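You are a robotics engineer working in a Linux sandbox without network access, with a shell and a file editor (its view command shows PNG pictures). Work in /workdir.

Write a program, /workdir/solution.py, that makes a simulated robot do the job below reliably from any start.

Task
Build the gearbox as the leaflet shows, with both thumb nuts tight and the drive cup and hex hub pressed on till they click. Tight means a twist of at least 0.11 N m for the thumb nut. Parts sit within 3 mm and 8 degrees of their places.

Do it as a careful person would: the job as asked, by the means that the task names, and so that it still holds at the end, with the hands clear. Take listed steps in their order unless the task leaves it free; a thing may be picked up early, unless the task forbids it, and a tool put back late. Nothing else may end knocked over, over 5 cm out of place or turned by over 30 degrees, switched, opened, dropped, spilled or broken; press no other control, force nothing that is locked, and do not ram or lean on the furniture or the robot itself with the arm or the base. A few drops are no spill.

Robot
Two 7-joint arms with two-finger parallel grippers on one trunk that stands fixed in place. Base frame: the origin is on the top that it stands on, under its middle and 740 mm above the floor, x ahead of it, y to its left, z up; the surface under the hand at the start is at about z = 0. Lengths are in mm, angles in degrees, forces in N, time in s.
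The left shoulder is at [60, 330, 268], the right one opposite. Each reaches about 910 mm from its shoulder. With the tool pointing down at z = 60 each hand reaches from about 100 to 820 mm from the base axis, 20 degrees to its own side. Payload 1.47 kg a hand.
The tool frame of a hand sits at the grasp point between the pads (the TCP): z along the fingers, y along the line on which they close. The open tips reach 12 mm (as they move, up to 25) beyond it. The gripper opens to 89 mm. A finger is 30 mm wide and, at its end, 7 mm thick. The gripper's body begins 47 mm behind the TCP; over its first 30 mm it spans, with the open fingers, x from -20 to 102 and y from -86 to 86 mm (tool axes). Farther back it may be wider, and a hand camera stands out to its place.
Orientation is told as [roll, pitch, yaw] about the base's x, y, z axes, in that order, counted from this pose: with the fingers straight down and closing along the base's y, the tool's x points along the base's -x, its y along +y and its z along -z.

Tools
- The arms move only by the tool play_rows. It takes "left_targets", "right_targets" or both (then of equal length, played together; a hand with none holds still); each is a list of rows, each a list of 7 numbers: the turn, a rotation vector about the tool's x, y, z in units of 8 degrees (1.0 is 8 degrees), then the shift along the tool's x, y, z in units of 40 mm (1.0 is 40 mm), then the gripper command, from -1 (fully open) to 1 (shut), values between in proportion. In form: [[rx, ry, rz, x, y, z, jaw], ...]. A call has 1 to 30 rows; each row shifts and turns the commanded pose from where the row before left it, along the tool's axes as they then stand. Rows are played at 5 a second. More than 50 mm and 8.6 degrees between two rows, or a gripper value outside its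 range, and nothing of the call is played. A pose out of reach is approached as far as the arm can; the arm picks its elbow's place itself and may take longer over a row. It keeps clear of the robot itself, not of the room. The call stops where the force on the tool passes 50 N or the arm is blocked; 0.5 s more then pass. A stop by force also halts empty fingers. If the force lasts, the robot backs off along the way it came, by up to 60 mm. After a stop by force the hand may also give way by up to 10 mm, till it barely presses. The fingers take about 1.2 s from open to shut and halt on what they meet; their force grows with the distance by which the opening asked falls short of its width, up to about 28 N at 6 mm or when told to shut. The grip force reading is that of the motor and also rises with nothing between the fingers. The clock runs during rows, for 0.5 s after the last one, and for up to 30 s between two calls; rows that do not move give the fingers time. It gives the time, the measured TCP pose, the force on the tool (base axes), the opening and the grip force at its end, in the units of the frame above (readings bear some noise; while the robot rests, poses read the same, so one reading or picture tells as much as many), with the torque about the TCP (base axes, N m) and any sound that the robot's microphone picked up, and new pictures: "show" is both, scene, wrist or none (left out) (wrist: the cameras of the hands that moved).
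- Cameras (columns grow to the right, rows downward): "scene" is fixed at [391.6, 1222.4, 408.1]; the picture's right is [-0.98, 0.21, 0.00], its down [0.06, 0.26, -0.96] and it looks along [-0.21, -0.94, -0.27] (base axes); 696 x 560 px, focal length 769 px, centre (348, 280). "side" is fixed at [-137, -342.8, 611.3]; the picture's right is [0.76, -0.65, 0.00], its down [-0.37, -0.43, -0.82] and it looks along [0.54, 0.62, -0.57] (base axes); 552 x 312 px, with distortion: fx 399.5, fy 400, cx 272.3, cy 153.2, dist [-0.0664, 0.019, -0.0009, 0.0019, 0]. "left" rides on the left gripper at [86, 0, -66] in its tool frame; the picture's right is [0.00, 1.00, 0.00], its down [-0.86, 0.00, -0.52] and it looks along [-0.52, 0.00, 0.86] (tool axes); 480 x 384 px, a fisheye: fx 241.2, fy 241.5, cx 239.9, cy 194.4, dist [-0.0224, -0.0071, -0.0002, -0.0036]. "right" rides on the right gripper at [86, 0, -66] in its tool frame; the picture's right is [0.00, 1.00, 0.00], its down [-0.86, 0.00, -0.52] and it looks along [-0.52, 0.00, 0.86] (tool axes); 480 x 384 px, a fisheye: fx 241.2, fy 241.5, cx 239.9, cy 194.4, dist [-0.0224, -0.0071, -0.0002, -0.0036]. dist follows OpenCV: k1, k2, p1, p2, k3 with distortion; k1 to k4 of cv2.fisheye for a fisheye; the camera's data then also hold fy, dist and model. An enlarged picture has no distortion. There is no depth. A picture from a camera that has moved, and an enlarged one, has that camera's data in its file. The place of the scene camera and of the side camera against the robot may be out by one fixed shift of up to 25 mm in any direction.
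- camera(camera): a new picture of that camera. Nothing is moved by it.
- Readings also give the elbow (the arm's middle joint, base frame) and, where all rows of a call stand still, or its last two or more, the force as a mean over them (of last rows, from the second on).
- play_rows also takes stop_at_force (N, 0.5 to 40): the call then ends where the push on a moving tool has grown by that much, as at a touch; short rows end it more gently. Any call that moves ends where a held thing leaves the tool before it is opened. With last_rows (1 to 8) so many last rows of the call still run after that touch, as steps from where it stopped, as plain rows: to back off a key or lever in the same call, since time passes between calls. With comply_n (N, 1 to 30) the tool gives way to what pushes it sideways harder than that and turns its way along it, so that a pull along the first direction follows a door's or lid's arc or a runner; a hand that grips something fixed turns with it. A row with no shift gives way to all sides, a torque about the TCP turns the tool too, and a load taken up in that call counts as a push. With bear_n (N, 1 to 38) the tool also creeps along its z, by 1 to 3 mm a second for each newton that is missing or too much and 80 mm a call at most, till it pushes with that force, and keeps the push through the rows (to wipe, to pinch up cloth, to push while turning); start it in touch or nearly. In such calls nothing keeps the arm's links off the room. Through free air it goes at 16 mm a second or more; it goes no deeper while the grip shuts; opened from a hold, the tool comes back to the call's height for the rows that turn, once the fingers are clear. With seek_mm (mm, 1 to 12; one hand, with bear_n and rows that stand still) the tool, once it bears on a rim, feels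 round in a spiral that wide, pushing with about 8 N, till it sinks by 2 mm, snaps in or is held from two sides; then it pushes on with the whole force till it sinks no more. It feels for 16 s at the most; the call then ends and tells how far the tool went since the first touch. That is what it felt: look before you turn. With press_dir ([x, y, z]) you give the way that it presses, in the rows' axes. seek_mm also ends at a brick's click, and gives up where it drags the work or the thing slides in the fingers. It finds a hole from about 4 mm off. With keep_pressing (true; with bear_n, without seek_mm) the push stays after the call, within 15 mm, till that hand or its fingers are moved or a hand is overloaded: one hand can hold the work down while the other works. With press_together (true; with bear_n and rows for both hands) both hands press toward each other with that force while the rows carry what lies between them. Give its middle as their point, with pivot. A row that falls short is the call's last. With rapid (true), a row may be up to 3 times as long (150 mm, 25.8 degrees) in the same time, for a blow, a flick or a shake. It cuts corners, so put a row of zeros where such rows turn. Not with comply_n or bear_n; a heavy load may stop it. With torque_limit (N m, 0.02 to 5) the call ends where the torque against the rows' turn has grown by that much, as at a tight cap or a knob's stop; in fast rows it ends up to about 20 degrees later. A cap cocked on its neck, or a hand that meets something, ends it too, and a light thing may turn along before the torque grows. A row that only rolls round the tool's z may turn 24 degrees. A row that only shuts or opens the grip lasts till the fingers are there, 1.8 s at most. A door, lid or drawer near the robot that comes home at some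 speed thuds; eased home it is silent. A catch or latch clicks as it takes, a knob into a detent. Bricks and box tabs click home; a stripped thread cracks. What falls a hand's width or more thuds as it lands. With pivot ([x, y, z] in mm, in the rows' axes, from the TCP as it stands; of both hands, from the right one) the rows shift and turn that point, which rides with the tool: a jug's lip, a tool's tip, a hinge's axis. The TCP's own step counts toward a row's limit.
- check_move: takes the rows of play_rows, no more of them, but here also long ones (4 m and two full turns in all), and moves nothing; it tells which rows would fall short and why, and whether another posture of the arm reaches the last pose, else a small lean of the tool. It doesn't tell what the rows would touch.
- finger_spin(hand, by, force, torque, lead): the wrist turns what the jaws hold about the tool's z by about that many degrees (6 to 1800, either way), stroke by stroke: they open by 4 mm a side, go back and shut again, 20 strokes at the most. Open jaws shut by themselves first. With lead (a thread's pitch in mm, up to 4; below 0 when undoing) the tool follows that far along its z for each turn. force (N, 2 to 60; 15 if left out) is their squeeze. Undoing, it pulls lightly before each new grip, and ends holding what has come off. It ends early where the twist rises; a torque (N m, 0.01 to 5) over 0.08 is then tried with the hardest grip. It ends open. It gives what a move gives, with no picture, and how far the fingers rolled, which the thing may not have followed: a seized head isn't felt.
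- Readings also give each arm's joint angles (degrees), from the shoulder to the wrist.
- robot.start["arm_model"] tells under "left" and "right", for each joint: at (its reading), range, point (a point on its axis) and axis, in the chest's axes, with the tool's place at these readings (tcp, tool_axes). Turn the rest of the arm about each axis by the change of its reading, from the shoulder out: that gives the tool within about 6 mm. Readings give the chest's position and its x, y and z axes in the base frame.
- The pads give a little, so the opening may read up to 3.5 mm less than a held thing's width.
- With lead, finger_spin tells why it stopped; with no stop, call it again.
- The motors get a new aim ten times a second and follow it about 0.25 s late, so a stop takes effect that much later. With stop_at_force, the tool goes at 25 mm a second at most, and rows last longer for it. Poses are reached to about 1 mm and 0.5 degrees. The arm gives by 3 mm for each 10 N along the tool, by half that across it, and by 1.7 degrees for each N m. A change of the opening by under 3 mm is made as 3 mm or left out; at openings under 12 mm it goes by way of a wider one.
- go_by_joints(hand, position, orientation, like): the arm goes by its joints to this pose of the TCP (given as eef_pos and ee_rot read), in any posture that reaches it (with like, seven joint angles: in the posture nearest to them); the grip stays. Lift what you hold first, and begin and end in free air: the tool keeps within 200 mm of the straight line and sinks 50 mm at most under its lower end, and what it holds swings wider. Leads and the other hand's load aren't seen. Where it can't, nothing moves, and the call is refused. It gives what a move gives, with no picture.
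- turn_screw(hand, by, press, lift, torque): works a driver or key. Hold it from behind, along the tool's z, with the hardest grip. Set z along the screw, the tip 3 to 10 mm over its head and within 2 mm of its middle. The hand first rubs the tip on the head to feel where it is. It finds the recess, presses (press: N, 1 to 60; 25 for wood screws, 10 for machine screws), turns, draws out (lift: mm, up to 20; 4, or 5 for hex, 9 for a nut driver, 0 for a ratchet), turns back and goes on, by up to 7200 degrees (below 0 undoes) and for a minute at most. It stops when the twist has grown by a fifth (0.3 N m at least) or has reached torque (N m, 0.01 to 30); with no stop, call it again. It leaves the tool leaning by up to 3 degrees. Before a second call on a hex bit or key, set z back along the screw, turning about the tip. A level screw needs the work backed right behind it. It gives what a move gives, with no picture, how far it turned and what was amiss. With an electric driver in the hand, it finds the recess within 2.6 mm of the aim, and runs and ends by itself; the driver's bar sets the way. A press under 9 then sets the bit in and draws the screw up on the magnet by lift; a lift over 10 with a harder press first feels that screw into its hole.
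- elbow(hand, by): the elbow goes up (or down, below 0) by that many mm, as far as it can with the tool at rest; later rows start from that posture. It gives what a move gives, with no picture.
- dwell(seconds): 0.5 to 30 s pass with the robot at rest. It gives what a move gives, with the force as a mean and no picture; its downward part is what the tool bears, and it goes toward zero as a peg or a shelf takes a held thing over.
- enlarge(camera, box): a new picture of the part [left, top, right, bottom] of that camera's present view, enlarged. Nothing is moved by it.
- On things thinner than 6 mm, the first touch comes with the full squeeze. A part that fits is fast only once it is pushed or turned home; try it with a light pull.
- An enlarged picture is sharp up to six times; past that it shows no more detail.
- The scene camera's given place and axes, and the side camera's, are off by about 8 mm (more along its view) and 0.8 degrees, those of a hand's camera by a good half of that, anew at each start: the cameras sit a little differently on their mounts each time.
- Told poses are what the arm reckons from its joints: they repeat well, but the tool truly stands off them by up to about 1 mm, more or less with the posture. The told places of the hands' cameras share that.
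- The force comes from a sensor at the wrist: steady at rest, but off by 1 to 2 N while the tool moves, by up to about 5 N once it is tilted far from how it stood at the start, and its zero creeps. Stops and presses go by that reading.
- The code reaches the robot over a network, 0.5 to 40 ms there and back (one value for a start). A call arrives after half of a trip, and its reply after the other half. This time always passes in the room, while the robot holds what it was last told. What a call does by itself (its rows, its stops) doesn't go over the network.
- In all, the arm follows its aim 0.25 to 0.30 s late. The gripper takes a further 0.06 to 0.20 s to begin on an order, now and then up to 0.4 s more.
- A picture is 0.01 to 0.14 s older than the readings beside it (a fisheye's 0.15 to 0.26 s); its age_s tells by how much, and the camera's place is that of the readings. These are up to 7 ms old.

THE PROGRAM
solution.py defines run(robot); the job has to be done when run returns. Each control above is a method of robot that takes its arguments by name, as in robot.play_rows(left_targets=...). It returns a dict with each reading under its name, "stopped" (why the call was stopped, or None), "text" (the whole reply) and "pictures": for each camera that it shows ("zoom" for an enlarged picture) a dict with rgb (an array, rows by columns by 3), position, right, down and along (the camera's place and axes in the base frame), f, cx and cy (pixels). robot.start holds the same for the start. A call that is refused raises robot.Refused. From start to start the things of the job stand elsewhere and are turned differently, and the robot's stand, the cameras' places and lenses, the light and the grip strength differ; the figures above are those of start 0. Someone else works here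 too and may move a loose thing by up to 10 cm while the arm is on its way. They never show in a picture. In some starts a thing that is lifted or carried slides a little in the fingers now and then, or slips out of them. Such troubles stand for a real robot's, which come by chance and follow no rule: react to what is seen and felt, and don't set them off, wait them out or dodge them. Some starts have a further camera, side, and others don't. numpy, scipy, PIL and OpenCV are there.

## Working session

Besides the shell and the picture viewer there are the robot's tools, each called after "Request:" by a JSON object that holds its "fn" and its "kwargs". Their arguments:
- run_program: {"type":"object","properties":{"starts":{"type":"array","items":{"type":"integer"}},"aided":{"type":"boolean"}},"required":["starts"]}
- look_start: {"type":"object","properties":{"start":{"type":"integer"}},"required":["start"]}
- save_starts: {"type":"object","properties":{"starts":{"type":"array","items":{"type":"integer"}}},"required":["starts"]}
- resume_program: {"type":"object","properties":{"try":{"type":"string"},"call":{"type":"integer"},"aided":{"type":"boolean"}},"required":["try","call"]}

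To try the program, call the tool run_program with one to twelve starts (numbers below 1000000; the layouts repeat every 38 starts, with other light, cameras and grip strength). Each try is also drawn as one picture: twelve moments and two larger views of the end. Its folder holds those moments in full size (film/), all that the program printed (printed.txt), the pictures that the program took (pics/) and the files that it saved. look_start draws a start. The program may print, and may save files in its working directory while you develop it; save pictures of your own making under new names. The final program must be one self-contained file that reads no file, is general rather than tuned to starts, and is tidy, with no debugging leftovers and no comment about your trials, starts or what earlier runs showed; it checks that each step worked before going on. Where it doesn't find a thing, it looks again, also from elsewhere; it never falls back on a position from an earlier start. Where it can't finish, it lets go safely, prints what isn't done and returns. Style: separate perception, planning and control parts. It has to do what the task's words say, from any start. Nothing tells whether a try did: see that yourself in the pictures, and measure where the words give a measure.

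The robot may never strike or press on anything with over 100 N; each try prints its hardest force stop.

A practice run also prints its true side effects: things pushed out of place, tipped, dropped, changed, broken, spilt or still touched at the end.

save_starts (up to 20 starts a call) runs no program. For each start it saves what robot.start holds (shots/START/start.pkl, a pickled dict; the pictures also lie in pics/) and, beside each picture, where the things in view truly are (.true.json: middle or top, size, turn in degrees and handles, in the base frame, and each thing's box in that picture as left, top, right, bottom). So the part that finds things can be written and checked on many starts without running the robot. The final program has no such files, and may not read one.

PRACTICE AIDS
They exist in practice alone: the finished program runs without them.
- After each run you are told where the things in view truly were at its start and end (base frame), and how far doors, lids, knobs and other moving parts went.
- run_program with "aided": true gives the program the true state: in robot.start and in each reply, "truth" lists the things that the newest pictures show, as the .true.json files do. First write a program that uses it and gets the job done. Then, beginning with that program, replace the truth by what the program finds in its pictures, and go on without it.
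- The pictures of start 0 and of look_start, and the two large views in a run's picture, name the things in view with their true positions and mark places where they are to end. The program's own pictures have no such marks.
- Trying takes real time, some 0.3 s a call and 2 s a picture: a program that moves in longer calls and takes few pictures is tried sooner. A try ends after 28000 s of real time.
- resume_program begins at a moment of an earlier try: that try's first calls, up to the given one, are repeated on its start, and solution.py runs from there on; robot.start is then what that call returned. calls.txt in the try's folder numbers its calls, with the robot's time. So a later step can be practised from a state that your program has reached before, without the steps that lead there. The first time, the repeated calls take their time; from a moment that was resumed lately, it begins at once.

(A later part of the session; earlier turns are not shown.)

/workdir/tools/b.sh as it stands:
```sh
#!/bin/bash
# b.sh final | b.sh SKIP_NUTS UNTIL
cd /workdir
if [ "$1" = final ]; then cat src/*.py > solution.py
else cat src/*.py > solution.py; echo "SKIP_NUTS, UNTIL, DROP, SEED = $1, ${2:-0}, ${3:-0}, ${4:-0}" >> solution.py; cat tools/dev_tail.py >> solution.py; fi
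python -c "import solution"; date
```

```bash
cd /workdir && cat src/00_head.py src/15_kit.py
```

```text
"""Assembles the gearbox of the leaflet with a two-armed robot.

The file begins with geometry and the shapes of the kit and the robot. Then come perception,
planning and control, and last the job itself. Lengths are in mm, angles in degrees, forces in N.
"""
import itertools
import re
from dataclasses import dataclass, field, replace
from functools import cache, cached_property, partial, reduce

import cv2
import numpy as np
from scipy import ndimage
from scipy.optimize import least_squares
from scipy.spatial.distance import cdist
from scipy.spatial.transform import Rotation

HANDS = ("left", "right")
UP = np.array([0.0, 0.0, 1.0])


class Failed(Exception):
    """A step did not work; the message tells what was seen or felt."""


class Balked(Failed):
    """Something went wrong at this pose of a hand; if joints are given, the robot refused to take them."""

    def __init__(self, message, hand, tool, joints=None):
        super().__init__(message)
        self.hand, self.tool, self.joints = hand, tool, joints


class Lost(Failed):
    """A part is not where it was: it was moved, or it left the fingers."""

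    def __init__(self, message, near):
        super().__init__(message)
        self.near = near


# ======================================================================================
# Geometry: poses are 4 x 4 matrices
# ======================================================================================

def pose(position=(0, 0, 0), rotation=None):
    matrix = np.eye(4)
    matrix[:3, 3] = position
    if rotation is not None:
        matrix[:3, :3] = rotation
    return matrix


def shift(x=0.0, y=0.0, z=0.0):
    return pose((x, y, z))


def turn(axes, angles):
    return pose(rotation=Rotation.from_euler(axes, angles, degrees=True).as_matrix())


def nudge(six):
    """The pose given by a shift and a rotation vector."""
    return pose(six[:3], Rotation.from_rotvec(six[3:], degrees=True).as_matrix())


def six_of(matrix):
    return np.r_[matrix[:3, 3], Rotation.from_matrix(matrix[:3, :3]).as_rotvec(degrees=True)]


def inverse(matrix):
    rotation = matrix[:3, :3].T
    return pose(-rotation @ matrix[:3, 3], rotation)


def apply(matrix, points):
    return np.asarray(points, float) @ matrix[:3, :3].T + matrix[:3, 3]


def unit(vectors):
    vectors = np.asarray(vectors, float)
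    return vectors / np.maximum(np.linalg.norm(vectors, axis=-1, keepdims=True), 1e-12)


def distance(a, b):
    return float(np.linalg.norm(np.subtract(a, b)))


def wrap(angle, period=360.0):
    return (angle + period / 2) % period - period / 2


def heading(vector):
    return float(np.degrees(np.arctan2(vector[1], vector[0])))


def angle_between(a, b):
    return float(np.degrees(np.arccos(np.clip(unit(a) @ unit(b), -1, 1))))


def tilt_of(matrix):
    return angle_between(matrix[:3, 2], UP)


def turn_onto(a, b):
    """The smallest rotation matrix that takes direction a to direction b."""
    axis = np.cross(a, b)
    if np.linalg.norm(axis) < 1e-9:
        axis = np.cross(a, (0.6, 0.8, 0.0))
    return Rotation.from_rotvec(unit(axis) * angle_between(a, b), degrees=True).as_matrix()


TOOL_DOWN = pose(rotation=np.diag([-1.0, 1.0, -1.0]))


def leaning(yaw, tilt=0.0):
    """The tool turned to this yaw and leaning; with a positive tilt its camera goes lower."""
    return turn("yz", (-tilt, yaw)) @ TOOL_DOWN


def tool_pose(position, orientation):
    """The tool's pose from a position and the roll, pitch and yaw that the robot tells."""
    return pose(position) @ turn("xyz", orientation) @ TOOL_DOWN


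def orientation_of(tool):
    return Rotation.from_matrix((tool @ TOOL_DOWN)[:3, :3]).as_euler("xyz", degrees=True)


# ======================================================================================
# The kit: its parts, their colours, and the order of assembly
# ======================================================================================

@dataclass(frozen=True)
class Colour:
    """Ranges of hue (degrees), saturation, and brightness against the bench around."""
    hue: tuple
    saturation: tuple
    brightness: tuple

    def likeness(self, rgb, around):
        """From 0 to 1: how well each pixel has this colour, given the grey of the bench around it."""
        def within(values, bounds, softness):
            return np.clip(1 + np.minimum(values - bounds[0], bounds[1] - values) / softness, 0, 1)

        hue, saturation, _ = cv2.split(cv2.cvtColor(rgb / 255, cv2.COLOR_RGB2HSV))
        middle = np.mean(self.hue)
        return (within(middle + wrap(hue - middle), self.hue, 10) * within(saturation, self.saturation, 0.1)
                * within(rgb.mean(axis=2) / (around + 0.5), self.brightness, 0.25))


@dataclass(frozen=True)
class Section:
    """A stretch of a part that can be gripped, with the heights and yaws that the pads may have."""
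    foot: float
    top: float
    width: float
    heights: tuple
    cost: float = 0.0
    x: float = 0.0
    yaws: tuple = (0,)


@dataclass(frozen=True, eq=False)
class Kind:
    """A kind of part.

    plain is its shape without fine detail. It looks the same after a turn by period, and if it
    is round, its turn does not matter. rests are the tilts at which it can lie on a flat top.
    """
    name: str
    colour: Colour
    shape: Shape
    plain: Shape
    period: float = 0.0
    round: bool = True
    rests: tuple = (0,)
    sections: tuple = ()
    count: int = 1

    @cached_property
    def heart(self):
        """The middle of its wide pieces, where its colour shows most."""
        solids = self.plain.solids
        return np.average([(*solid.at, (solid.foot + solid.top) / 2) for solid in solids], axis=0,
                          weights=[solid.radius ** 4 * (solid.top - solid.foot) for solid in solids])

    @cached_property
    def flesh(self):
        """Points on it and inside it."""
        return np.vstack([self.heart + (self.plain.hull - self.heart) * scale
                          for scale in ((1, 1, 1), (0.5, 0.5, 1), (0.5, 0.5, 0))])

    def resting(self, tilt, yaw, heart):
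        """Its pose at this tilt and yaw, on the level and with its heart above this point."""
        turned = turn("yz", (tilt, yaw))
        lowest = apply(turned, self.shape.hull)[:, 2].min()
        return pose(np.subtract(heart, np.r_[apply(turned, self.heart)[:2], lowest])) @ turned


def gear(name, colour, length, wheels, rests, sections):
    core = [Column(4, 0, length, (1, 1)), Column(6, 6.5, 27.1)]
    shape = Shape(core + [Column(toothed(teeth), foot, top) for teeth, foot, top in wheels])
    plain = Shape(core + [Column(0.625 * teeth + 0.7, foot, top) for teeth, foot, top in wheels])
    return Kind(name, colour, shape, plain, 360 / wheels[0][0], rests=rests, sections=sections)


def simple(name, colour, shape, **more):
    return Kind(name, colour, shape, shape, **more)


IN, MIDDLE, OUT = AXES = (-31.25, 0.0, 31.25)
STUDS = (-60.0, 66.1)
PEGS = [(x, y) for x in (-42, 0, 42) for y in (-21, 21)]
RACK_SHOULDER = 13.0
LOBES = [(-50.95, 18.1), (0.1, 28.15), (31.3, 29.15), (58.4, 17.0)]
OUTLINE = hull_of([(x, 0, radius) for x, radius in LOBES])
ORANGE = Colour((6, 28), (0.55, 1), (1.2, 9))

BASE = simple(
    "base", Colour((165, 225), (0.05, 0.3), (1.35, 9)),
    Shape([Column(OUTLINE, 0, 10, (0, 0.5))]
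          + [Column(2.45, 10, 53.9, (0, 0.95), (x, 0)) for x in STUDS],
          [Column(11.16, 5, 10, (0, 0.8), (x, 0)) for x in AXES]),
    round=False, sections=(Section(0, 10, 57.5, (6.5,), 0, 15, (0, 180)),
                           *(Section(10, 53, 4.9, (24,), 3, x, range(0, 360, 20)) for x in STUDS)))
COVER = simple(
    "cover", Colour((185, 225), (0.6, 1), (0.8, 9)),
    Shape([Column(OUTLINE, 0, 33, (0, 0.5))],
          [Column(11.2, 27.6, 33, (0, 0.8), (x, 0)) for x in AXES]
          + [Column(5.1, 25.2, 27.7, at=(x, 0)) for x in AXES]
          + [Column(2.8, 25.2, 33, (0, 0.85), (x, 0)) for x in STUDS]
          + [Column(hull_of([(x, 0, radius - 3) for x, radius in LOBES]), -0.01, 25.21)]),
    round=False, sections=(Section(0, 33, 57.5, (20,), 0, 15, (0, 180)),))
BEARING = simple(
    "bearing", Colour((-25, 35), (0.1, 0.55), (1.2, 9)),
    Shape([Column(11, 0, 7, (0.5, 0.5))], [Column(4, 0, 7, (0.7, 0.7))],
          [ring(radius, z) for radius in (6.25, 9.35) for z in (0, 7)]),
    rests=(0, 90), sections=(Section(0, 7, 22, (7,)),), count=6)
INPUT = gear("input gear", Colour((42, 70), (0.45, 1), (0.8, 9)), 55, [(16, 8.4, 16.4)],
             (0, 101), (Section(28, 55, 8, (44, 36)), Section(17, 27, 12, (22.5,), 0.5)))
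CLUSTER = gear("cluster gear", Colour((0, 360), (0, 0.17), (1.4, 9)), 42,
               [(34, 8.4, 16.4), (14, 16.4, 25.4)], (0, 26, 127),
               (Section(28, 42, 8, (34, 38)), Section(8.4, 16.4, 43, (12.4,), 2.0)))
OUTPUT = gear("output gear", Colour((115, 162), (0.45, 1), (0.8, 9)), 55, [(36, 17.4, 25.4)],
              (0, 40, 125), (Section(28, 55, 8, (44, 36)), Section(17.4, 25.4, 45.5, (21.4,), 2.0)))
NUT = simple(
    "thumb nut", Colour((35, 65), (0.35, 0.9), (1.1, 9)),
    Shape([Column(5.3, 0, 4), Column(8.65, 4, 13, (0.2, 0.45))], [Column(2.8, 0, 13, (0.5, 0.5))]),
    rests=(0, 180, 90), sections=(Section(4, 13, 17.7, (9, 6.5, 4)),), count=2)
CUP_GROOVES = [ring(7.9, z) for z in (16.4, 19.7)]
CUP = Kind(
    "drive cup", Colour((-28, 2), (0.55, 1), (0.5, 9)),
    Shape([Column(7.9, 0, 26, (0.3, 0.3))],
          [Column(4.14, 0, 12, (0.9, 0)), Column(box(9, 2.15), 19.9, 26.01)],
          CUP_GROOVES + [upright_line(corner, 20, 26) for corner in box(7.6, 2.15)]),
    Shape([Column(7.9, 0, 26, (0.3, 0.3))], [Column(4.14, 0, 12, (0.9, 0))], CUP_GROOVES),
    180, rests=(0, 90, 180), sections=(Section(0, 26, 15.8, (19, 13, 8)),))
HUB = simple(
    "hex hub", Colour((0, 360), (0, 1), (0, 0.6)),
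    Shape([Column(7.9, 0, 16, (0.3, 0)), Column(polygon(6, 9.75)[::-1, ::-1], 16, 24, (0.5, 0.5))],
          [Column(4.14, 0, 12, (0.9, 0))]),
    period=60, rests=(0, 88, 180),
    sections=(Section(16, 24, 19.3, (19,)), Section(0, 16, 15.8, (8,), 1.0)))
BEARING_RACK = simple(
    "bearing rack", ORANGE,
    Shape([Column(rounded_box(61, 40, 7.5), 0, 6, (0, 0.5))]
          + [Column(7, 6, RACK_SHOULDER, at=peg, drawn=False) for peg in PEGS]
          + [Column(3.5, RACK_SHOULDER, 17, at=peg, drawn=False) for peg in PEGS]),
    period=180, round=False)
GEAR_RACK = simple("gear rack", ORANGE, Shape([Column(rounded_box(82, 25, 7.5), 0, 11, (0, 0.5))]),
                   period=180, round=False)
RACK_DEPTHS = {BEARING_RACK: 6.0, GEAR_RACK: 12.0}
KINDS = (COVER, BASE, BEARING_RACK, GEAR_RACK, OUTPUT, CLUSTER, INPUT, CUP, NUT, HUB, BEARING)


@dataclass(frozen=True)
class Seat:
    """A part's place on the base, with the heights of its foot on the way in.

    The part may first touch at meet. The hand lowers it toward lowest, till it pushes with
    force, and may let go once it is under enough. Left alone, it then stays at home.
    """
    name: str
    kind: Kind
    x: float
    meet: float
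    enough: float
    lowest: float
    home: float
    force: float = 4.0

    @property
    def highest(self):
        """The height above which a part has not gone in: nuts and caps are still to be driven down."""
        return {NUT: self.meet - 2, CUP: self.meet, HUB: self.meet}.get(self.kind, self.home + 2.2)

    @property
    def release(self):
        """The height at which there has to be room for the fingers to open."""
        return self.home if self.kind in (CUP, HUB) else self.enough + 1

    def pose(self, height=None):
        return shift(self.x, 0, self.home if height is None else height)


AXIS_NAMES = dict(zip(AXES, ("IN", "middle", "OUT")))
LOWER_BEARINGS = [Seat(f"{AXIS_NAMES[x]} bearing in the base", BEARING, x, 10, 9, 5.5, 5) for x in AXES]
GEARS = [Seat(kind.name, kind, x, 12, 8, 5, 5.5) for kind, x in zip((INPUT, CLUSTER, OUTPUT), AXES)]
LID = Seat("cover", COVER, 0, 35.5, 13, 9.5, 10, 6.0)
NUTS = [Seat(f"{end} thumb nut", NUT, x, 54, 51.5, 47, 47.6, 3.0) for end, x in zip(("IN", "OUT"), STUDS)]
UPPER_BEARINGS = [Seat(f"{AXIS_NAMES[x]} bearing in the cover", BEARING, x, 47.5 if x == MIDDLE else 60.5,
                       41.8, 38.5, 37.6) for x in AXES]
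CAPS = [Seat(kind.name, kind, x, 60.5, 56, 44, 53, 9.5) for kind, x in ((CUP, IN), (HUB, OUT))]
SEATS = LOWER_BEARINGS + GEARS + [LID] + NUTS + UPPER_BEARINGS + CAPS
NUT_WIDTH, NUT_SEATED, NUT_PITCH, NUT_TWIST = 17.7, 43.0, 0.8, 0.11
CAP_PRESSED = 44.6

LEAFLET_WIDTH = 420.0
LEAFLET = Shape([Column([(0, 0), (196, 0), (196, 150), (140, 268), (132, 268)],
                        -LEAFLET_WIDTH / 2, LEAFLET_WIDTH / 2)])
```

```bash
cd /workdir && cat src/27_bench.py src/30_eyes.py
```

```text
SURE, CERTAIN = 0.4, 0.56
KIT_LENGTH = 720.0


@dataclass(eq=False)
class Thing:
    """A loose thing on the bench, and how well it matched the picture in which it was found."""
    kind: Kind
    pose: np.ndarray
    score: float = 1.0


class Bench:
    """What is known of the bench: the loose things, the leaflets, and what is built on the base."""

    def __init__(self):
        self.things, self.ghosts, self.leaflets = [], [], []
        self.built = {}
        self.assembly = BASE
        self.span = None

    @property
    def base(self):
        return next(iter(self.all(BASE)), None)

    def all(self, kind):
        return [thing for thing in self.things if thing.kind is kind]

    def model(self, kind):
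        """The kind as it now looks: the base bears what is built on it."""
        return self.assembly if kind is BASE else kind

    def heart(self, thing):
        return apply(thing.pose, self.model(thing.kind).heart)

    def missing(self, kind):
        return max(0, kind.count - len(self.all(kind)) - sum(seat.kind is kind for seat in self.built))

    def seat_heart(self, seat):
        return apply(self.base.pose @ seat.pose(), seat.kind.heart)

    def open_seats(self, kind):
        """The empty seats into which a part of this kind may have fallen."""
        return [seat for seat in [seat for seat in SEATS if seat not in self.built][:3] if seat.kind is kind]

    def build(self, seat, height):
        """Notes the height of the foot of the part in this seat, or with None that it is empty."""
        self.built = {other: z for other, z in {**self.built, seat: height}.items() if z is not None}
        stack = self.stack()
        self.assembly = replace(BASE, shape=stack, plain=stack, colour=(COVER if LID in self.built else BASE).colour)

    def adopt(self, seat):
        """Notes a loose part as built in if it already stands in this seat, and tells whether one does."""
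        for thing in self.all(seat.kind):
            found = inverse(self.base.pose @ seat.pose(0)) @ thing.pose
            centred = np.hypot(*found[:2, 3]) < (5 if seat in NUTS + CAPS else 2)
            if centred and seat.home - 11 < found[2, 3] < seat.highest and tilt_of(found) < 6:
                self.things.remove(thing)
                self.build(seat, seat.home)
                return True
        return False

    def stack(self, without=None):
        """The shape of the base with the parts on it; those that can lean or turn are not drawn."""
        left_out = [without] + LOWER_BEARINGS * (LID in self.built)
        return Stack([(BASE.shape, np.zeros(3), True)]
                     + [(seat.kind.plain, seat.pose(z)[:3, 3], seat.kind in (BEARING, COVER))
                        for seat, z in self.built.items() if seat not in left_out])

    def stretch(self):
        """From where to where along the bench the kit is known to lie."""
        ys = [self.heart(thing)[1] for thing in self.things] + list(self.span or ())
        return (min(ys), max(ys)) if ys else None

    def note_span(self):
        self.span = self.stretch()

    def outlying(self, ys):
        """How far beyond the kit's known stretch these places lie."""
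        low, high = self.stretch() or (-np.inf, np.inf)
        return np.maximum(low - ys, ys - high).clip(0)

    def may_hold_kit(self, ys):
        """Which of these places are near enough to the rest of the kit for a part of it to lie there."""
        low, high = self.stretch() or (0, 0)
        return self.outlying(ys) < max(KIT_LENGTH - (high - low), 200)

    def supports(self, kind, eye, point):
        """The heights on which a part that is seen along this line may rest."""
        if kind is BASE or not kind.sections:
            return [0.0]
        heights, floor = {0.0, RACK_SHOULDER * (kind is BEARING)}, 0.0
        for thing in self.things:
            if not thing.kind.round and thing.kind is not kind and tilt_of(thing.pose) < 5:
                for solid in self.model(thing.kind).plain.solids:
                    inset = solid.inset(apply(inverse(thing.pose), on_ray(eye, point, solid.top + 5)))
                    if solid.radius > 5.5 and inset > -6:
                        heights.add(solid.top)
                        floor = max(floor, solid.top * (inset > 10))
        heights = {height for height in heights if height >= floor}
        for seat in SEATS if self.base else ():
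            place, seen = (self.base.pose @ seat.pose())[:3, 3], on_ray(eye, point, seat.home + kind.heart[2])
            if seat.kind is kind and distance(seen, place) < 12 + kind.heart[2]:
                heights.add(seat.home)
        return sorted(heights, reverse=True)

    def misfit(self, kind, where):
        """How far a part at this pose would stick into something else, or float above everything."""
        points = apply(where, kind.flesh)
        return abs(np.max([-points[:, 2]] + [self.model(thing.kind).plain.depth(apply(inverse(thing.pose), points))
                                             for thing in self.things if thing.kind is not kind]))

    def buried(self, kind, where):
        """Whether a part at this pose would have its heart inside a nut or cap that is built in."""
        return any(seat.kind.plain.gap(apply(inverse(self.base.pose @ seat.pose(z)) @ where, kind.heart[None]))[0] < 0
                   for seat, z in self.built.items() if self.base and seat in NUTS + CAPS)

    def note(self, thing):
        """Notes a thing that was seen, and tells whether it is new. Where one proved false, it takes a better match."""
        def are_there(things):
            return sum(distance(self.heart(other), self.heart(thing)) < thing.kind.shape.size
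                       for other in things if other.kind is thing.kind)

        built = [Thing(seat.kind, self.base.pose @ seat.pose(z)) for seat, z in self.built.items() if self.base]
        new = thing.score > min(SURE + 0.06 * are_there(self.ghosts), CERTAIN) and not are_there(self.things + built)
        self.things += [thing] * new
        return new

    def forget(self, thing):
        self.things.remove(thing)
        self.ghosts.append(thing)

    def near(self, thing, kinds):
        """The other things of these kinds that stand close to a thing."""
        hull = apply(thing.pose, thing.kind.plain.hull)
        return [other for other in self.things if other.kind in kinds and other is not thing
                and Obstacle(other.kind.plain, other.pose).gap(hull, np.inf).min() < 25]

    def loose(self, *without):
        return [Obstacle(self.model(thing.kind).plain, thing.pose, 0.0 if thing.kind is BASE else 1.0)
                for thing in self.things if thing not in without]

    def furniture(self):
        return [Obstacle(LEAFLET, leaflet, 6.0) for leaflet in self.leaflets] + TRUNK

    def unknown(self):
        """The room that the hands keep out of, since no picture has shown it to be empty."""
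        far = 1500.0
        low, high = self.span or ((self.heart(self.base)[1] + way * 60 for way in (-1, 1)) if self.base else (0, 0))
        blocks = [((-far, high + 110, 0), (far, far, 145)), ((-far, -far, 0), (far, low - 160, 145)),
                  ((-far, -far, 0), (far, min(-455, low - 450), far)), ((735, -far, 0), (far, far, far))]
        if not self.span:
            blocks.append(((-far, -far, 0), (far, far, 70 if self.base else 145)))
        if not self.leaflets:
            blocks.append(((425, -far, 0), (far, far, 280)))
        return [Obstacle(Block(*corners)) for corners in blocks]


RESTING = Doubt((4, 4, 0.7), (1, 1, 6))
UNMOVED = Doubt((1.5, 1.5, 0.5), (0.4, 0.4, 2))
ROUGH = Doubt((5, 5, 4), (1.5, 1.5, 6))
ASKEW = Doubt((5, 5, 5), (10, 10, 10))


def in_the_way(obstacles, eye, points):
    """For each point, whether any of these obstacles stands between it and the eye."""
    along = np.linspace(45, np.linalg.norm(points - eye, axis=1) - 10, 80, axis=1)
    samples = eye + unit(points - eye)[:, None] * along[..., None]
    return np.any([(obstacle.gap(samples, 3) < 3).any(axis=1) for obstacle in obstacles], axis=0)


def guesses_along(kind, eye, point, support, attitudes):
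    """Poses in which a part rests at this height, with its heart on the line from the eye to a point."""
    guesses = []
    for tilt, yaw in attitudes:
        resting = kind.resting(tilt, yaw, support * UP)
        heart = apply(resting, kind.heart)
        guesses.append(pose(on_ray(eye, point, heart[2]) - heart) @ resting)
    return guesses


def same_spin(kind, found, guess):
    """The found pose, of a round part turned about its axis to be most like the guess."""
    if not kind.round:
        return found
    return pose(found[:3, 3], turn_onto(guess[:3, 2], found[:3, 2]) @ guess[:3, :3])


def likeliest(kind, seen, guess, eye):
    """The pose of a part in the fingers, from where it is seen and where it was gripped.

    A picture tells the distance of a small part poorly, and a part that is clearly off has slid down, not aside.
    """
    middle = apply(guess, kind.shape.middle)
    offset, ray = apply(seen, kind.shape.middle) - middle, unit(middle - eye)
    sinking = np.clip(2 * abs(offset @ unit(UP - ray[2] * ray)) - 1.4, 0.3, 3.0)
    slide = (0.3 + np.linalg.norm(offset) / 10) ** 2 * np.eye(3) + sinking ** 2 * np.outer(UP, UP)
    blur = 0.3 ** 2 * np.eye(3) + 1.5 ** 2 * np.outer(ray, ray)
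    return pose(slide @ np.linalg.solve(slide + blur, offset) - offset) @ seen


def camera_correction(sightings):
    """How a camera sits off its told place, from views of one thing that stands level on the bench.

    Each sighting is the told pose of the camera, and the thing's pose in the camera's frame.
    """
    seen = sightings[0][0] @ sightings[0][1]
    level = shift(*seen[:2, 3]) @ turn("z", heading(seen[:3, 0]))

    def misses(x):
        thing = level @ nudge(x[6:])
        return np.concatenate(
            [six_of(inverse(thing) @ told @ nudge(x[:6]) @ local) / (0.3, 0.3, 0.7, 0.9, 0.9, 0.2)
             for told, local in sightings] + [x / (4, 4, 7, 0.25, 0.25, 0.3, 99, 99, 0.4, 0.1, 0.1, 99)])

    best = least_squares(misses, np.zeros(12))
    return nudge(best.x[:6]), level @ nudge(best.x[6:]), float(np.abs(best.fun).max())


class Matcher:
    """Fits a kind of part to one view, in which it has to show at least this share of its colour."""

    def __init__(self, bench, view, kind, blockers, calibrated, colour):
        self.bench, self.view, self.kind, self.blockers = bench, view, kind, blockers
        self.calibrated, self.colour = calibrated, colour
        self.model, self.doubt = bench.model(kind), RESTING if calibrated else ROUGH

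    def weighed(self, fit):
        """The fit, marked down if a small part cannot rest there or does not show its colour there."""
        if not self.kind.round:
            return fit
        off_colour = fit.score < CERTAIN and colour_share(self.view, self.kind, fit.pose) < self.colour
        misfit = np.clip(self.bench.misfit(self.kind, fit.pose) - 1, 0, 5)
        return Fit(fit.pose, fit.score / (1 + off_colour + self.bench.buried(self.kind, fit.pose)) - 0.02 * misfit)

    def near(self, guesses, reach, doubt):
        return self.weighed(recognise(self.view, self.model, guesses, reach, doubt, self.blockers))

    def on(self, supports, point, reach, attitudes, doubt):
        """The best fit of the part at one of these heights, with one of these tilts and yaws."""
        return best_of([self.near(guesses_along(self.model, self.view.eye, point, support, attitudes), reach, doubt)
                        for support in supports])

    def resting(self, point, reach, attitudes):
        if not self.calibrated and len(attitudes) < 10:
            return self.on((-7.0, 0.0, 7.0), point, reach, attitudes, self.doubt)
        return self.on(self.bench.supports(self.kind, self.view.eye, point), point, reach, attitudes, self.doubt)

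    def resting_like(self, where, reach, offs=(0,)):
        """The best fit at rest that is much like this pose, give or take these turns."""
        tilt = min(self.model.rests, key=lambda rest: abs(rest - tilt_of(where)))
        yaw = heading(where[:3, 2 if self.model.round else 0])
        attitudes = [(tilt, yaw + off) for off in (offs if tilt % 180 or not self.model.round else (0,))]
        return self.resting(apply(where, self.model.heart), reach, attitudes)

    def askew(self, point, reach):
        attitudes = list(itertools.product(range(12, 180 if self.kind.round else 40, 15), range(0, 360, 18)))
        return self.on(self.bench.supports(self.kind, self.view.eye, point)[:2], point, reach, attitudes, ASKEW)

    def settled(self, resting, *askew):
        """A fit at rest, unless one that is free to lean and to lie higher is clearly better."""
        best = best_of([resting, *askew])
        if best.score < 0.5 * SURE:
            return resting
        free = fit_shape(self.view, self.model.shape, best.pose, ASKEW, self.blockers, self.model.round)
        free = best_of([self.weighed(free), *askew])
        if free.score > resting.score + 0.04:
            resting = best_of([resting, self.resting_like(free.pose, 1.5)])
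        return self.surfaced(free) if free.score > resting.score + 0.08 else resting

    def surfaced(self, fit):
        """The fit, drawn toward the eye if it lies in the bench: a picture tells the distance poorly."""
        sunk = max(0.0, -apply(fit.pose, self.model.shape.hull)[:, 2].min()) * self.calibrated
        heart = apply(fit.pose, self.model.heart)
        return Fit(pose(on_ray(self.view.eye, heart, heart[2] + sunk) - heart) @ fit.pose, fit.score)


class Eyes:
    """The cameras on the hands. What they see is noted on the bench."""

    def __init__(self, robot, arms, bench):
        self.robot, self.arms, self.bench = robot, arms, bench
        self.corrections = {}

    def view(self, hand, picture):
        return View(picture, self.corrections.get(hand, np.eye(4)))

    def wide(self, hand):
        return self.view(hand, self.robot.camera(camera=hand)["pictures"][hand])

    def close(self, hand, point, radius):
        """An enlarged view of what lies within this radius of a point."""
        arm = self.arms[hand]
        local = apply(inverse(arm.tool @ arm.mount @ self.corrections.get(hand, np.eye(4))), point)
        middle, half = arm.lens.pixels(local), arm.lens.focal[0] * radius / np.linalg.norm(local)
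        if not arm.lens.inside(middle, -half / 2):
            raise Failed(f"the {hand} camera does not look that way")
        box = np.clip([middle - half, middle + half], 0, (arm.lens.width, arm.lens.height))
        return self.view(hand, self.robot.enlarge(camera=hand, box=box.ravel().tolist())["pictures"]["zoom"])

    def blockers(self, view, point, radius, but=None):
        """The hands, and the known things that may hide part of what lies round this point."""
        shapes = [each for arm in self.arms.values() for each in arm.shapes()]
        shapes += [(self.bench.model(thing.kind).plain, thing.pose) for thing in self.bench.things if thing is not but]
        way = unit(point - view.eye)
        return [(shape, where) for shape, where in shapes
                if np.linalg.norm(np.cross(apply(where, shape.middle) - view.eye, way)) < shape.size + radius]

    def matcher(self, hand, view, kind, blockers, colour):
        return Matcher(self.bench, view, kind, blockers, hand in self.corrections, colour)

    # ---- finding things ----

    def find_leaflets(self, hand):
        view = self.wide(hand)
        for leaflet in Chart(view).leaflets():
            same = [distance(leaflet[:3, 3], other[:3, 3]) < LEAFLET_WIDTH / 2 for other in self.bench.leaflets]
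            if not any(same):
                self.bench.leaflets.append(leaflet)
            elif abs(leaflet[1, 3] - view.eye[1]) < 290:
                self.bench.leaflets[same.index(True)] = leaflet

    def search(self, hand, kinds, askew=False, least=SURE):
        """Looks from where the hand stands for what is missing of these kinds, and matches at least so well."""
        chart = Chart(self.wide(hand))
        for thing in self.bench.all(BASE) + self.bench.all(COVER):
            chart.discount(apply(thing.pose, self.bench.model(thing.kind).plain.hull))
        for kind in kinds:
            points = list(on_ray(chart.eye, self.open_spots(chart, kind)[:self.bench.missing(kind) + 3], 10.0))
            if askew and self.bench.base:
                seats = map(self.bench.seat_heart, self.bench.open_seats(kind))
                points = [point for point in seats if chart.view.inside(chart.view.project(point), 30)] + points
            doubtful = []
            for point in points:
                if self.bench.missing(kind):
                    alike = [other for other in KINDS if other.colour is kind.colour and self.bench.missing(other)]
                    thing = self.identify(hand, alike, point, askew)
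                    (self.bench.note if thing.score > CERTAIN else doubtful.append)(thing)
            for thing in sorted(doubtful, key=lambda thing: -thing.score):
                near_kit = self.bench.outlying(self.bench.heart(thing)[1]) < 130
                if thing.score > least and near_kit and self.bench.missing(thing.kind):
                    self.bench.note(thing)

    def finds_in(self, hand, seat):
        """Whether a part lies in a seat that was thought empty; if so, notes it."""
        thing = self.identify(hand, [seat.kind], self.bench.seat_heart(seat), True)
        return thing.score > CERTAIN and self.bench.note(thing)

    def open_spots(self, chart, kind):
        """The chart's spots for this kind that are not accounted for by anything known."""
        spots = chart.spots(self.bench.model(kind)) if self.bench.missing(kind) else np.empty((0, 3))
        spots = spots[self.bench.may_hold_kit(spots[:, 1])]
        known = [Obstacle(thing.kind.plain, thing.pose, -2.0) for thing in self.bench.things
                 if thing.kind.round or thing.kind.colour is kind.colour]
        known += [Obstacle(kind.plain, self.bench.base.pose @ seat.pose(z)) for seat, z in self.bench.built.items()
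                  if seat.kind is kind and self.bench.base]
        robot = [each for arm in self.arms.values() for each in (arm.body(), arm.kinematics.stand)]
        spots = spots[:60]
        return spots[~in_the_way(known + robot + self.bench.furniture(), chart.eye, spots)] if len(spots) else spots

    def identify(self, hand, kinds, point, askew):
        """The thing of one of these kinds that best matches what shows near a point."""
        size = max(self.bench.model(kind).shape.size for kind in kinds)
        reach = 9 + size / 4 + 9 * (hand not in self.corrections)
        radius = max(62, 1.15 * size + reach)
        view = self.close(hand, point, radius)
        blockers = self.blockers(view, point, radius)
        things = []
        for kind in kinds:
            match = self.matcher(hand, view, kind, blockers, 0.4)
            fit = match.resting(point, reach, orientations(match.model, match.model.rests))
            if fit.score > 0.7 * SURE:
                fit = best_of([fit, match.near([fit.pose], reach / 2, match.doubt)])
            fit = match.settled(fit, *([match.askew(point, reach)] if askew and fit.score < SURE else []))
            mere_oblong = kind is BEARING and abs(unit(fit.pose[:3, 3] - view.eye) @ fit.pose[:3, 2]) < 0.2
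            things.append(Thing(kind, fit.pose, fit.score / (1 + mere_oblong)))
        return best_of(things)

    # ---- measuring known things ----

    def measure(self, hand, thing):
        """Gives a close view of a known thing, and the best fit near its noted pose."""
        model, heart = self.bench.model(thing.kind), self.bench.heart(thing)
        radius = max(50, model.shape.size + 15)
        view = self.close(hand, heart, radius)
        blockers = self.blockers(view, heart, radius, thing)
        match = self.matcher(hand, view, thing.kind, blockers, 0.05 if thing.score > CERTAIN else 0.4)
        fit = match.resting_like(thing.pose, 16 if thing.kind is BASE else 12, (0, -5, 5))
        if thing.kind is BASE and match.calibrated:
            level = model.resting(0, heading(thing.pose[:3, 0]), heart * (1, 1, 0))
            unmoved = fit_shape(view, model.shape, level, UNMOVED, blockers)
            fit = unmoved if unmoved.score > fit.score - 0.02 else fit
        leans = min(abs(rest - tilt_of(thing.pose)) for rest in model.rests) > 4
        return view, match.settled(fit, *([match.near([thing.pose], 12, ASKEW)] if leans or fit.score < SURE else []))

    def confirm(self, hand, thing):
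        """Notes where a known thing now stands, and tells whether it shows near its noted pose."""
        _, fit = self.measure(hand, thing)
        moved = distance(apply(fit.pose, self.bench.model(thing.kind).heart), self.bench.heart(thing))
        if fit.score > SURE and moved > 7:
            thing.pose = fit.pose
            _, fit = self.measure(hand, thing)
        if fit.score > SURE:
            thing.pose, thing.score = fit.pose, max(thing.score, fit.score)
        return fit.score > SURE

    def check(self, hand, thing):
        """Makes sure where a known thing stands. If it has gone, looks round for it."""
        if not self.confirm(hand, thing):
            self.bench.forget(thing)
            self.search(hand, [thing.kind])
            raise Lost(f"the {thing.kind.name} is not where it was", self.bench.heart(thing))

    def check_rack(self, hand, rack):
        """Notes where a rack now stands, if it shows anywhere."""
        if not self.confirm(hand, rack):
            self.bench.things.remove(rack)
            self.search(hand, [rack.kind])
            if self.bench.missing(rack.kind):
                self.bench.things.append(rack)

    def check_load(self, hand):
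        """Gives the pose in which the part lies in the fingers, or None if it does not show there."""
        arm = self.arms[hand]
        model, hold = arm.load.model, arm.load.hold
        guess = arm.tool @ inverse(hold.tool)
        view = self.close(hand, apply(guess, model.shape.middle), max(42, model.shape.size + 10))
        blockers = hand_shapes(arm.tool, hold.width)
        pads = arm.tool @ shift(z=tip_reach(hold.width) - 6)
        across = arm.tool[:3, 1]
        upward = unit(np.cross(across, apply(guess, model.shape.middle) - view.eye))
        doubt = Doubt((1.5, 1, 1.5), (0.7, 3, 0.7), np.column_stack([upward, across, np.cross(upward, across)]))
        fits = []
        for swings, slides in (((0,), (0,)), (range(-36, 37, 6), (0, 6)), (range(-72, 73, 8), (3, 12))):
            if best_of(fits + [Fit(guess, 0.0)]).score < CERTAIN:
                fits += [recognise(view, model, [shift(z=-slide) @ pads @ turn("y", swing) @ inverse(pads) @ guess
                                                 for swing in swings], 4 + 2 * (len(swings) > 1), doubt, blockers)
                         for slide in slides]
        fit = best_of(fits)
        if fits[0].score > max(SURE, fit.score - 0.04 - 0.003 * angle_between(fit.pose[:3, 2], guess[:3, 2])):
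            fit = fits[0]
        return likeliest(model, same_spin(model, fit.pose, guess), guess, view.eye) if fit.score > SURE else None

    def seated_height(self, hand, seat):
        """The height at which the part that is noted in this seat stands there, or None if it doesn't."""
        base, noted = self.bench.base, self.bench.built[seat]
        guess = base.pose @ seat.pose(noted)
        middle = apply(guess, seat.kind.shape.middle)
        view = self.close(hand, middle, max(45, seat.kind.shape.size + 12))
        blockers = self.blockers(view, middle, 20, base) + [(self.bench.stack(without=seat), base.pose)]
        across = unit(np.cross(middle - view.eye, UP))
        sliding = Doubt((3, 0.6, 0.3), (3, 1.5, 1.5), np.column_stack([UP, across, np.cross(UP, across)]))
        fit = recognise(view, seat.kind, [guess], 7, sliding, blockers)
        found = inverse(base.pose) @ fit.pose
        centred = np.hypot(*(apply(found, seat.kind.heart) - apply(seat.pose(), seat.kind.heart))[:2]) < 2.0
        return found[2, 3] if fit.score > 0.8 * SURE and centred and tilt_of(found) < 6 else None

    # ---- the cameras' own places ----

    def sight_base(self, hand):
        """One sighting of the base: the view, the fitted pose, and what may hide a part of it."""
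        view, fit = self.measure(hand, self.bench.base)
        return (view, fit.pose, self.blockers(view, fit.pose[:3, 3], 80, self.bench.base)) if fit.score > SURE else None

    def calibrate(self, hand, sightings):
        """Works out how the camera sits on its mount, and where the base stands."""
        views, poses, blockers = zip(*sightings)
        for _ in range(3):
            fits = [recognise(view, self.bench.assembly, [guess], 3, ROUGH, hiding)
                    for view, guess, hiding in zip(views, poses, blockers)]
            correction, base, miss = camera_correction([(view.told, inverse(view.pose) @ fit.pose)
                                                        for view, fit in zip(views, fits)])
            poses = [base] * len(views)
            for view in views:
                view.pose = view.told @ correction
        if miss > 5:
            raise Lost("the views of the base do not agree", base[:3, 3])
        self.corrections[hand], self.bench.base.pose = correction, base
```

```bash
cd /workdir && bash tools/b.sh 0 0 0 0
```

```text
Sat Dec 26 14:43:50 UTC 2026
```

Request:
{"fn": "run_program", "kwargs": {"starts": [200,206]}}

```text
start 200: the program ran to its end; ended at 881 s after 514 calls; force stops 0; side effects: none; picture: runs/041_start200/film.png
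truly, at the start (base frame, mm): gearbox base middle [364.0, 148.0, 27.0], turned 144.0 degrees; skate bearing middle [174.0, 329.0, 17.0], turned -87.0 degrees; skate bearing middle [176.0, 287.0, 17.0], turned -87.0 degrees; skate bearing middle [178.0, 245.0, 17.0], turned -87.0 degrees; skate bearing middle [216.0, 330.0, 17.0], turned -87.0 degrees; skate bearing middle [218.0, 289.0, 17.0], turned -87.0 degrees; skate bearing middle [220.0, 247.0, 17.0], turned -87.0 degrees; input gear middle [182.0, 110.0, 28.0], turned -48.0 degrees; cluster gear middle [127.0, -15.0, 21.0], turned -176.0 degrees; output gear middle [233.0, 165.0, 28.0], turned 84.0 degrees; gearbox cover middle [315.0, 328.0, 16.0], turned 114.0 degrees; thumb nut middle [162.0, 169.0, 7.0], turned 146.0 degrees; thumb nut middle [346.0, -74.0, 7.0], turned 23.0 degrees; drive cup middle [123.0, -145.0, 8.0], turned 130.0 degrees; hex hub middle [247.0, -239.0, 8.0], turned -19.0 degrees; leaflet middle [569.0, 30.0, 133.0], turned -90.0 degrees
truly, at the end (base frame, mm): gearbox base middle [369.0, 148.0, 27.0], turned 146.0 degrees; skate bearing middle [345.0, 163.0, 41.0], turned -132.0 degrees; skate bearing middle [397.0, 128.0, 41.0], turned -151.0 degrees; skate bearing middle [345.0, 163.0, 9.0], turned -130.0 degrees; skate bearing middle [372.0, 146.0, 41.0], turned -118.0 degrees; skate bearing middle [372.0, 146.0, 9.0], turned -41.0 degrees; skate bearing middle [397.0, 128.0, 9.0], turned -133.0 degrees; input gear middle [397.0, 128.0, 33.0], turned -18.0 degrees; cluster gear middle [372.0, 146.0, 26.0], turned -174.0 degrees; output gear middle [345.0, 163.0, 33.0], turned 116.0 degrees; gearbox cover middle [369.0, 148.0, 26.0], turned 146.0 degrees; thumb nut middle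 [421.0, 112.0, 49.0], turned 32.0 degrees; thumb nut middle [317.0, 183.0, 49.0], turned 60.0 degrees; drive cup middle [397.0, 128.0, 58.0], turned -176.0 degrees; hex hub middle [345.0, 163.0, 57.0], turned -30.0 degrees; shock body middle [250.0, 720.0, 75.0], turned -90.0 degrees
1793s 514 calls; 1 troubles; the OUT bearing in the cover did not go in The gearbox is built.

start 206: the program ran to its end; ended at 894 s after 518 calls; force stops 0; side effects: none; picture: runs/041_start206/film.png
truly, at the start (base frame, mm): gearbox base middle [322.0, 470.0, 27.0], turned 90.0 degrees; skate bearing middle [162.0, 555.0, 17.0], turned -90.0 degrees; skate bearing middle [163.0, 513.0, 17.0], turned -90.0 degrees; skate bearing middle [163.0, 471.0, 17.0], turned -90.0 degrees; skate bearing middle [204.0, 555.0, 17.0], turned -90.0 degrees; skate bearing middle [205.0, 513.0, 17.0], turned -90.0 degrees; skate bearing middle [205.0, 471.0, 17.0], turned -90.0 degrees; input gear middle [403.0, 124.0, 28.0], turned 39.0 degrees; cluster gear middle [237.0, 365.0, 21.0], turned -84.0 degrees; output gear middle [63.0, 180.0, 28.0], turned -105.0 degrees; gearbox cover middle [378.0, 300.0, 16.0], turned 75.0 degrees; thumb nut middle [455.0, 56.0, 7.0], turned 128.0 degrees; thumb nut middle [274.0, 277.0, 7.0], turned -11.0 degrees; drive cup middle [139.0, 404.0, 8.0], turned -145.0 degrees; hex hub middle [406.0, 32.0, 8.0], turned -67.0 degrees; leaflet middle [611.0, 232.0, 133.0], turned -93.0 degrees
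truly, at the end (base frame, mm): gearbox base middle [293.0, -10.0, 27.0], turned -1.0 degrees; skate bearing middle [321.0, -10.0, 41.0], turned 149.0 degrees; skate bearing middle [258.0, -9.0, 41.0], turned -105.0 degrees; skate bearing middle [289.0, -10.0, 9.0], turned -137.0 degrees; skate bearing middle [289.0, -10.0, 41.0], turned 119.0 degrees; skate bearing middle [321.0, -11.0, 9.0], turned -61.0 degrees; skate bearing middle [258.0, -9.0, 9.0], turned -89.0 degrees; input gear middle [258.0, -9.0, 33.0], turned -23.0 degrees; cluster gear middle [289.0, -10.0, 26.0], turned -85.0 degrees; output gear middle [321.0, -10.0, 33.0], turned -14.0 degrees; gearbox cover middle [293.0, -10.0, 26.0], turned -1.0 degrees; thumb nut middle [230.0, -9.0, 49.0], turned 32.0 degrees; thumb nut middle [356.0, -11.0, 49.0], turned -143.0 degrees; drive cup middle [258.0, -9.0, 58.0], turned 29.0 degrees; hex hub middle [321.0, -11.0, 57.0], turned -90.0 degrees; filament spool middle [584.0, -332.0, 96.0], turned 50.0 degrees
1721s 518 calls; 0 troubles; The gearbox is built.
```

```bash
cd /workdir && for r in 041_start200 041_start206; do echo == $r; awk '/STEP tighten/{p=1} /DONE tighten/{p=0; print "--"} p' runs/$r/log.txt | grep -B9 -E "^--|seated" | grep -E "play_|seated" | sed -E 's/.*play_ (.) ([0-9]+).* w ([0-9.]+) F (\[[^]]*\]) Tz ([-0-9.]+).*/\1\2 w\3 Tz \5/' | tr '\n' ';'; echo; awk '/STEP tighten/{p=1} /DONE tighten/{p=0; print "--"} p' runs/$r/log.txt | grep -E "play_ . 3 |^--" | sed -E 's/.* Tz ([-0-9.]+).*/\1/' | tr '\n' ' '; echo; done; grep -B12 -A14 "did not go in" runs/041_start200/log.txt | cut -c1-170
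```

```text
== 041_start200
l3 w17.6 Tz 0.06;l3 w17.6 Tz 0.11;l3 w18.1 Tz 0.14;l1 w21.6 Tz -0.01;l6 w21.6 Tz 0.0;r1 w18.8 Tz -0.07;r6 w18.8 Tz -0.05;[ 275   857s] seated IN thumb nut 43.17 0.70 [ 0.   0.  43.2] t0.3;l1 w17.6 Tz 0.0;l3 w17.6 Tz 0.21;l1 w21.6 Tz -0.01;l6 w21.6 Tz -0.01;r1 w31.6 Tz -0.06;r6 w31.6 Tz -0.05;[ 340  1300s] seated OUT thumb nut 42.34 0.74 [-0.1 -0.4 42.3] t0.3;
0.0 0.1 0.15 0.11 0.1 0.06 0.08 0.12 -0.01 0.09 0.06 0.11 0.14 -- 0.06 0.09 0.11 0.11 0.18 0.09 0.04 -0.01 0.21 -- 
== 041_start206
l3 w17.5 Tz 0.18;l1 w21.7 Tz 0.01;l6 w21.7 Tz 0.0;r1 w18.9 Tz -0.24;r6 w18.9 Tz -0.22;[ 289   860s] seated IN thumb nut 43.1 0.74 [ 0.  -0.1 43.1] t0.4;r3 w17.8 Tz 0.07;r3 w17.1 Tz 0.1;r3 w17.5 Tz 0.17;r1 w21.7 Tz 0.01;r6 w21.7 Tz 0.0;l1 w30.8 Tz -0.02;l6 w30.8 Tz -0.01;[ 357  1287s] seated OUT thumb nut 42.64 0.71 [-0.1  0.1 42.6] t0.5;
0.09 0.08 0.13 0.2 0.11 0.11 0.09 0.0 0.18 -- 0.08 0.1 0.12 0.15 0.11 0.07 0.14 0.01 0.13 0.07 0.1 0.17 -- 
[ 387  1407s]     play_ l 24 {'stop_at_force': 5} [172.  326.9  43.8] [  -0.2  -30.2 -179.8] w 34.4 F [ 0.3 -0.3 -0.3] Tz -0.02 5s  
[ 388  1409s]     play_ l 1  [171.7 326.9  43.6] [  -0.2  -30.2 -179.8] w 22.0 F [ 0.2 -0.3  0. ] Tz -0.02 2s  
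[ 389  1412s]     play_ l 9  [247.8 326.8 118.6] [  -0.2  -30.3 -179.8] w 22.0 F [ 0.4 -0.4 -0.2] Tz -0.03 3s  
[ 390  1414s]     go_by l   [377.3 183.5 149. ] [   0.   -29.9 -149.9] w 22.0 F [ 0.  -0.2 -0.2] Tz -0.01 2s  
[ 392  1417s] load bearing 0.82 raw/used [-0.   1.3  0.2] [0.  0.9 0.1] 0.2
[ 393  1419s] measure base l 0.66 [365.8 145.   -0.1] t0.0 h143.2 moved [ 0.4 -0.7 -0.4]
[ 394  1422s]     play_ l 3  [339.9 162.9 148.3] [  -0.3  -30.  -149.9] w 22.0 F [ 0.1 -0.2 -0.2] Tz -0.01 3s  
[ 395  1426s]     play_ l 12 {'stop_at_force': 4.0} [340.2 163.5  93.8] [  -0.3  -30.  -149.8] w 22.0 F [ 0.  -0.2 -0.2] Tz -0.01 3s  
[ 396  1434s]     play_ l 13 {'stop_at_force': 4.0} [340.3 163.7  72.5] [  -0.3  -30.  -149.8] w 22.0 F [ 0.1 -0.1  0. ] Tz -0.02 8s stopped in row 13 (left hand): FORCE;
[ 397  1440s]     play_ l 2 {'stop_at_force': 6.0} [340.2 163.8  72.3] [  -0.2  -30.  -149.8] w 22.0 F [0.1 0.  0.7] Tz -0.02 7s stopped in row 2 (left hand): FORCE; the 
[ 398  1450s]     play_ l 2 {'stop_at_force': 8.0} [340.3 163.7  72.3] [  -0.2  -30.  -149.8] w 22.0 F [-0.1 -0.2  0.8] Tz -0.03 9s stopped in row 2 (left hand): FORCE; t
[ 398  1450s] lower OUT bearing in the cover False foot 41.7
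[ 398  1450s] PRINT the OUT bearing in the cover did not go in
[ 399  1454s]     play_ l 6  [339.5 163.3 147.9] [  -0.2  -30.  -149.8] w 22.0 F [ 0.2  0.  -0.4] Tz -0.02 4s  
[ 400  1456s]     go_by l   [370.6 133.6 148.1] [ -0.4 -29.8 135.2] w 22.0 F [ 0.1 -0.4  0.3] Tz -0.01 2s  
[ 402  1458s] load bearing 0.78 raw/used [-0.1  1.  -0.6] [-0.2  0.6 -0.2] 0.7
[ 403  1460s] measure base l 0.69 [365.3 145.4   0.4] t0.1 h143.3 moved [-0.4  0.4  0.5]
[ 404  1463s] identify bearing l [340.2 164. ] 0.35 - cpu 1
[ 405  1465s]     play_ l 3  [340.6 164.5 148.3] [ -0.4 -30.8 135.3] w 22.0 F [ 0.4 -0.6  0.2] Tz -0.01 2s  
[ 406  1468s]     play_ l 12 {'stop_at_force': 4.0} [340.7 164.9  94.8] [ -0.4 -30.9 135.3] w 22.0 F [ 0.3 -0.5  0.2] Tz -0.01 3s  
[ 407  1476s]     play_ l 13 {'stop_at_force': 4.0} [340.9 165.3  72.7] [ -0.4 -30.9 135.3] w 22.0 F [ 0.1 -0.2  0.5] Tz 0.0 8s stopped in row 13 (left hand): FORCE; the 
[ 408  1481s]     play_ l 2 {'stop_at_force': 6.0} [341.  165.1  72.3] [ -0.4 -30.8 135.4] w 22.0 F [ 0.3 -0.3  0.2] Tz 0.01 6s stopped in row 2 (left hand): FORCE; the c
[ 408  1481s] lower OUT bearing in the cover True foot 42.0
[ 409  1485s]     play_ l 1  [341.1 165.1  72.3] [ -0.4 -30.8 135.4] w 28.4 F [ 0.4 -0.4  0.3] Tz 0.01 4s  
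[ 410  1486s]     play_ l 6  [340.8 165.2 147.5] [ -0.4 -30.8 135.4] w 28.4 F [ 0.4 -0.4  0.2] Tz 0.0 1s  
[ 411  1488s] measure base l 0.70 [365.9 144.8   0.4] t0.1 h143.2 moved [ 0.6 -0.6  0. ]
[ 412  1490s] seated OUT bearing in the cover 37.87 0.89 [-0.  -0.2 37.9] t0.1
```

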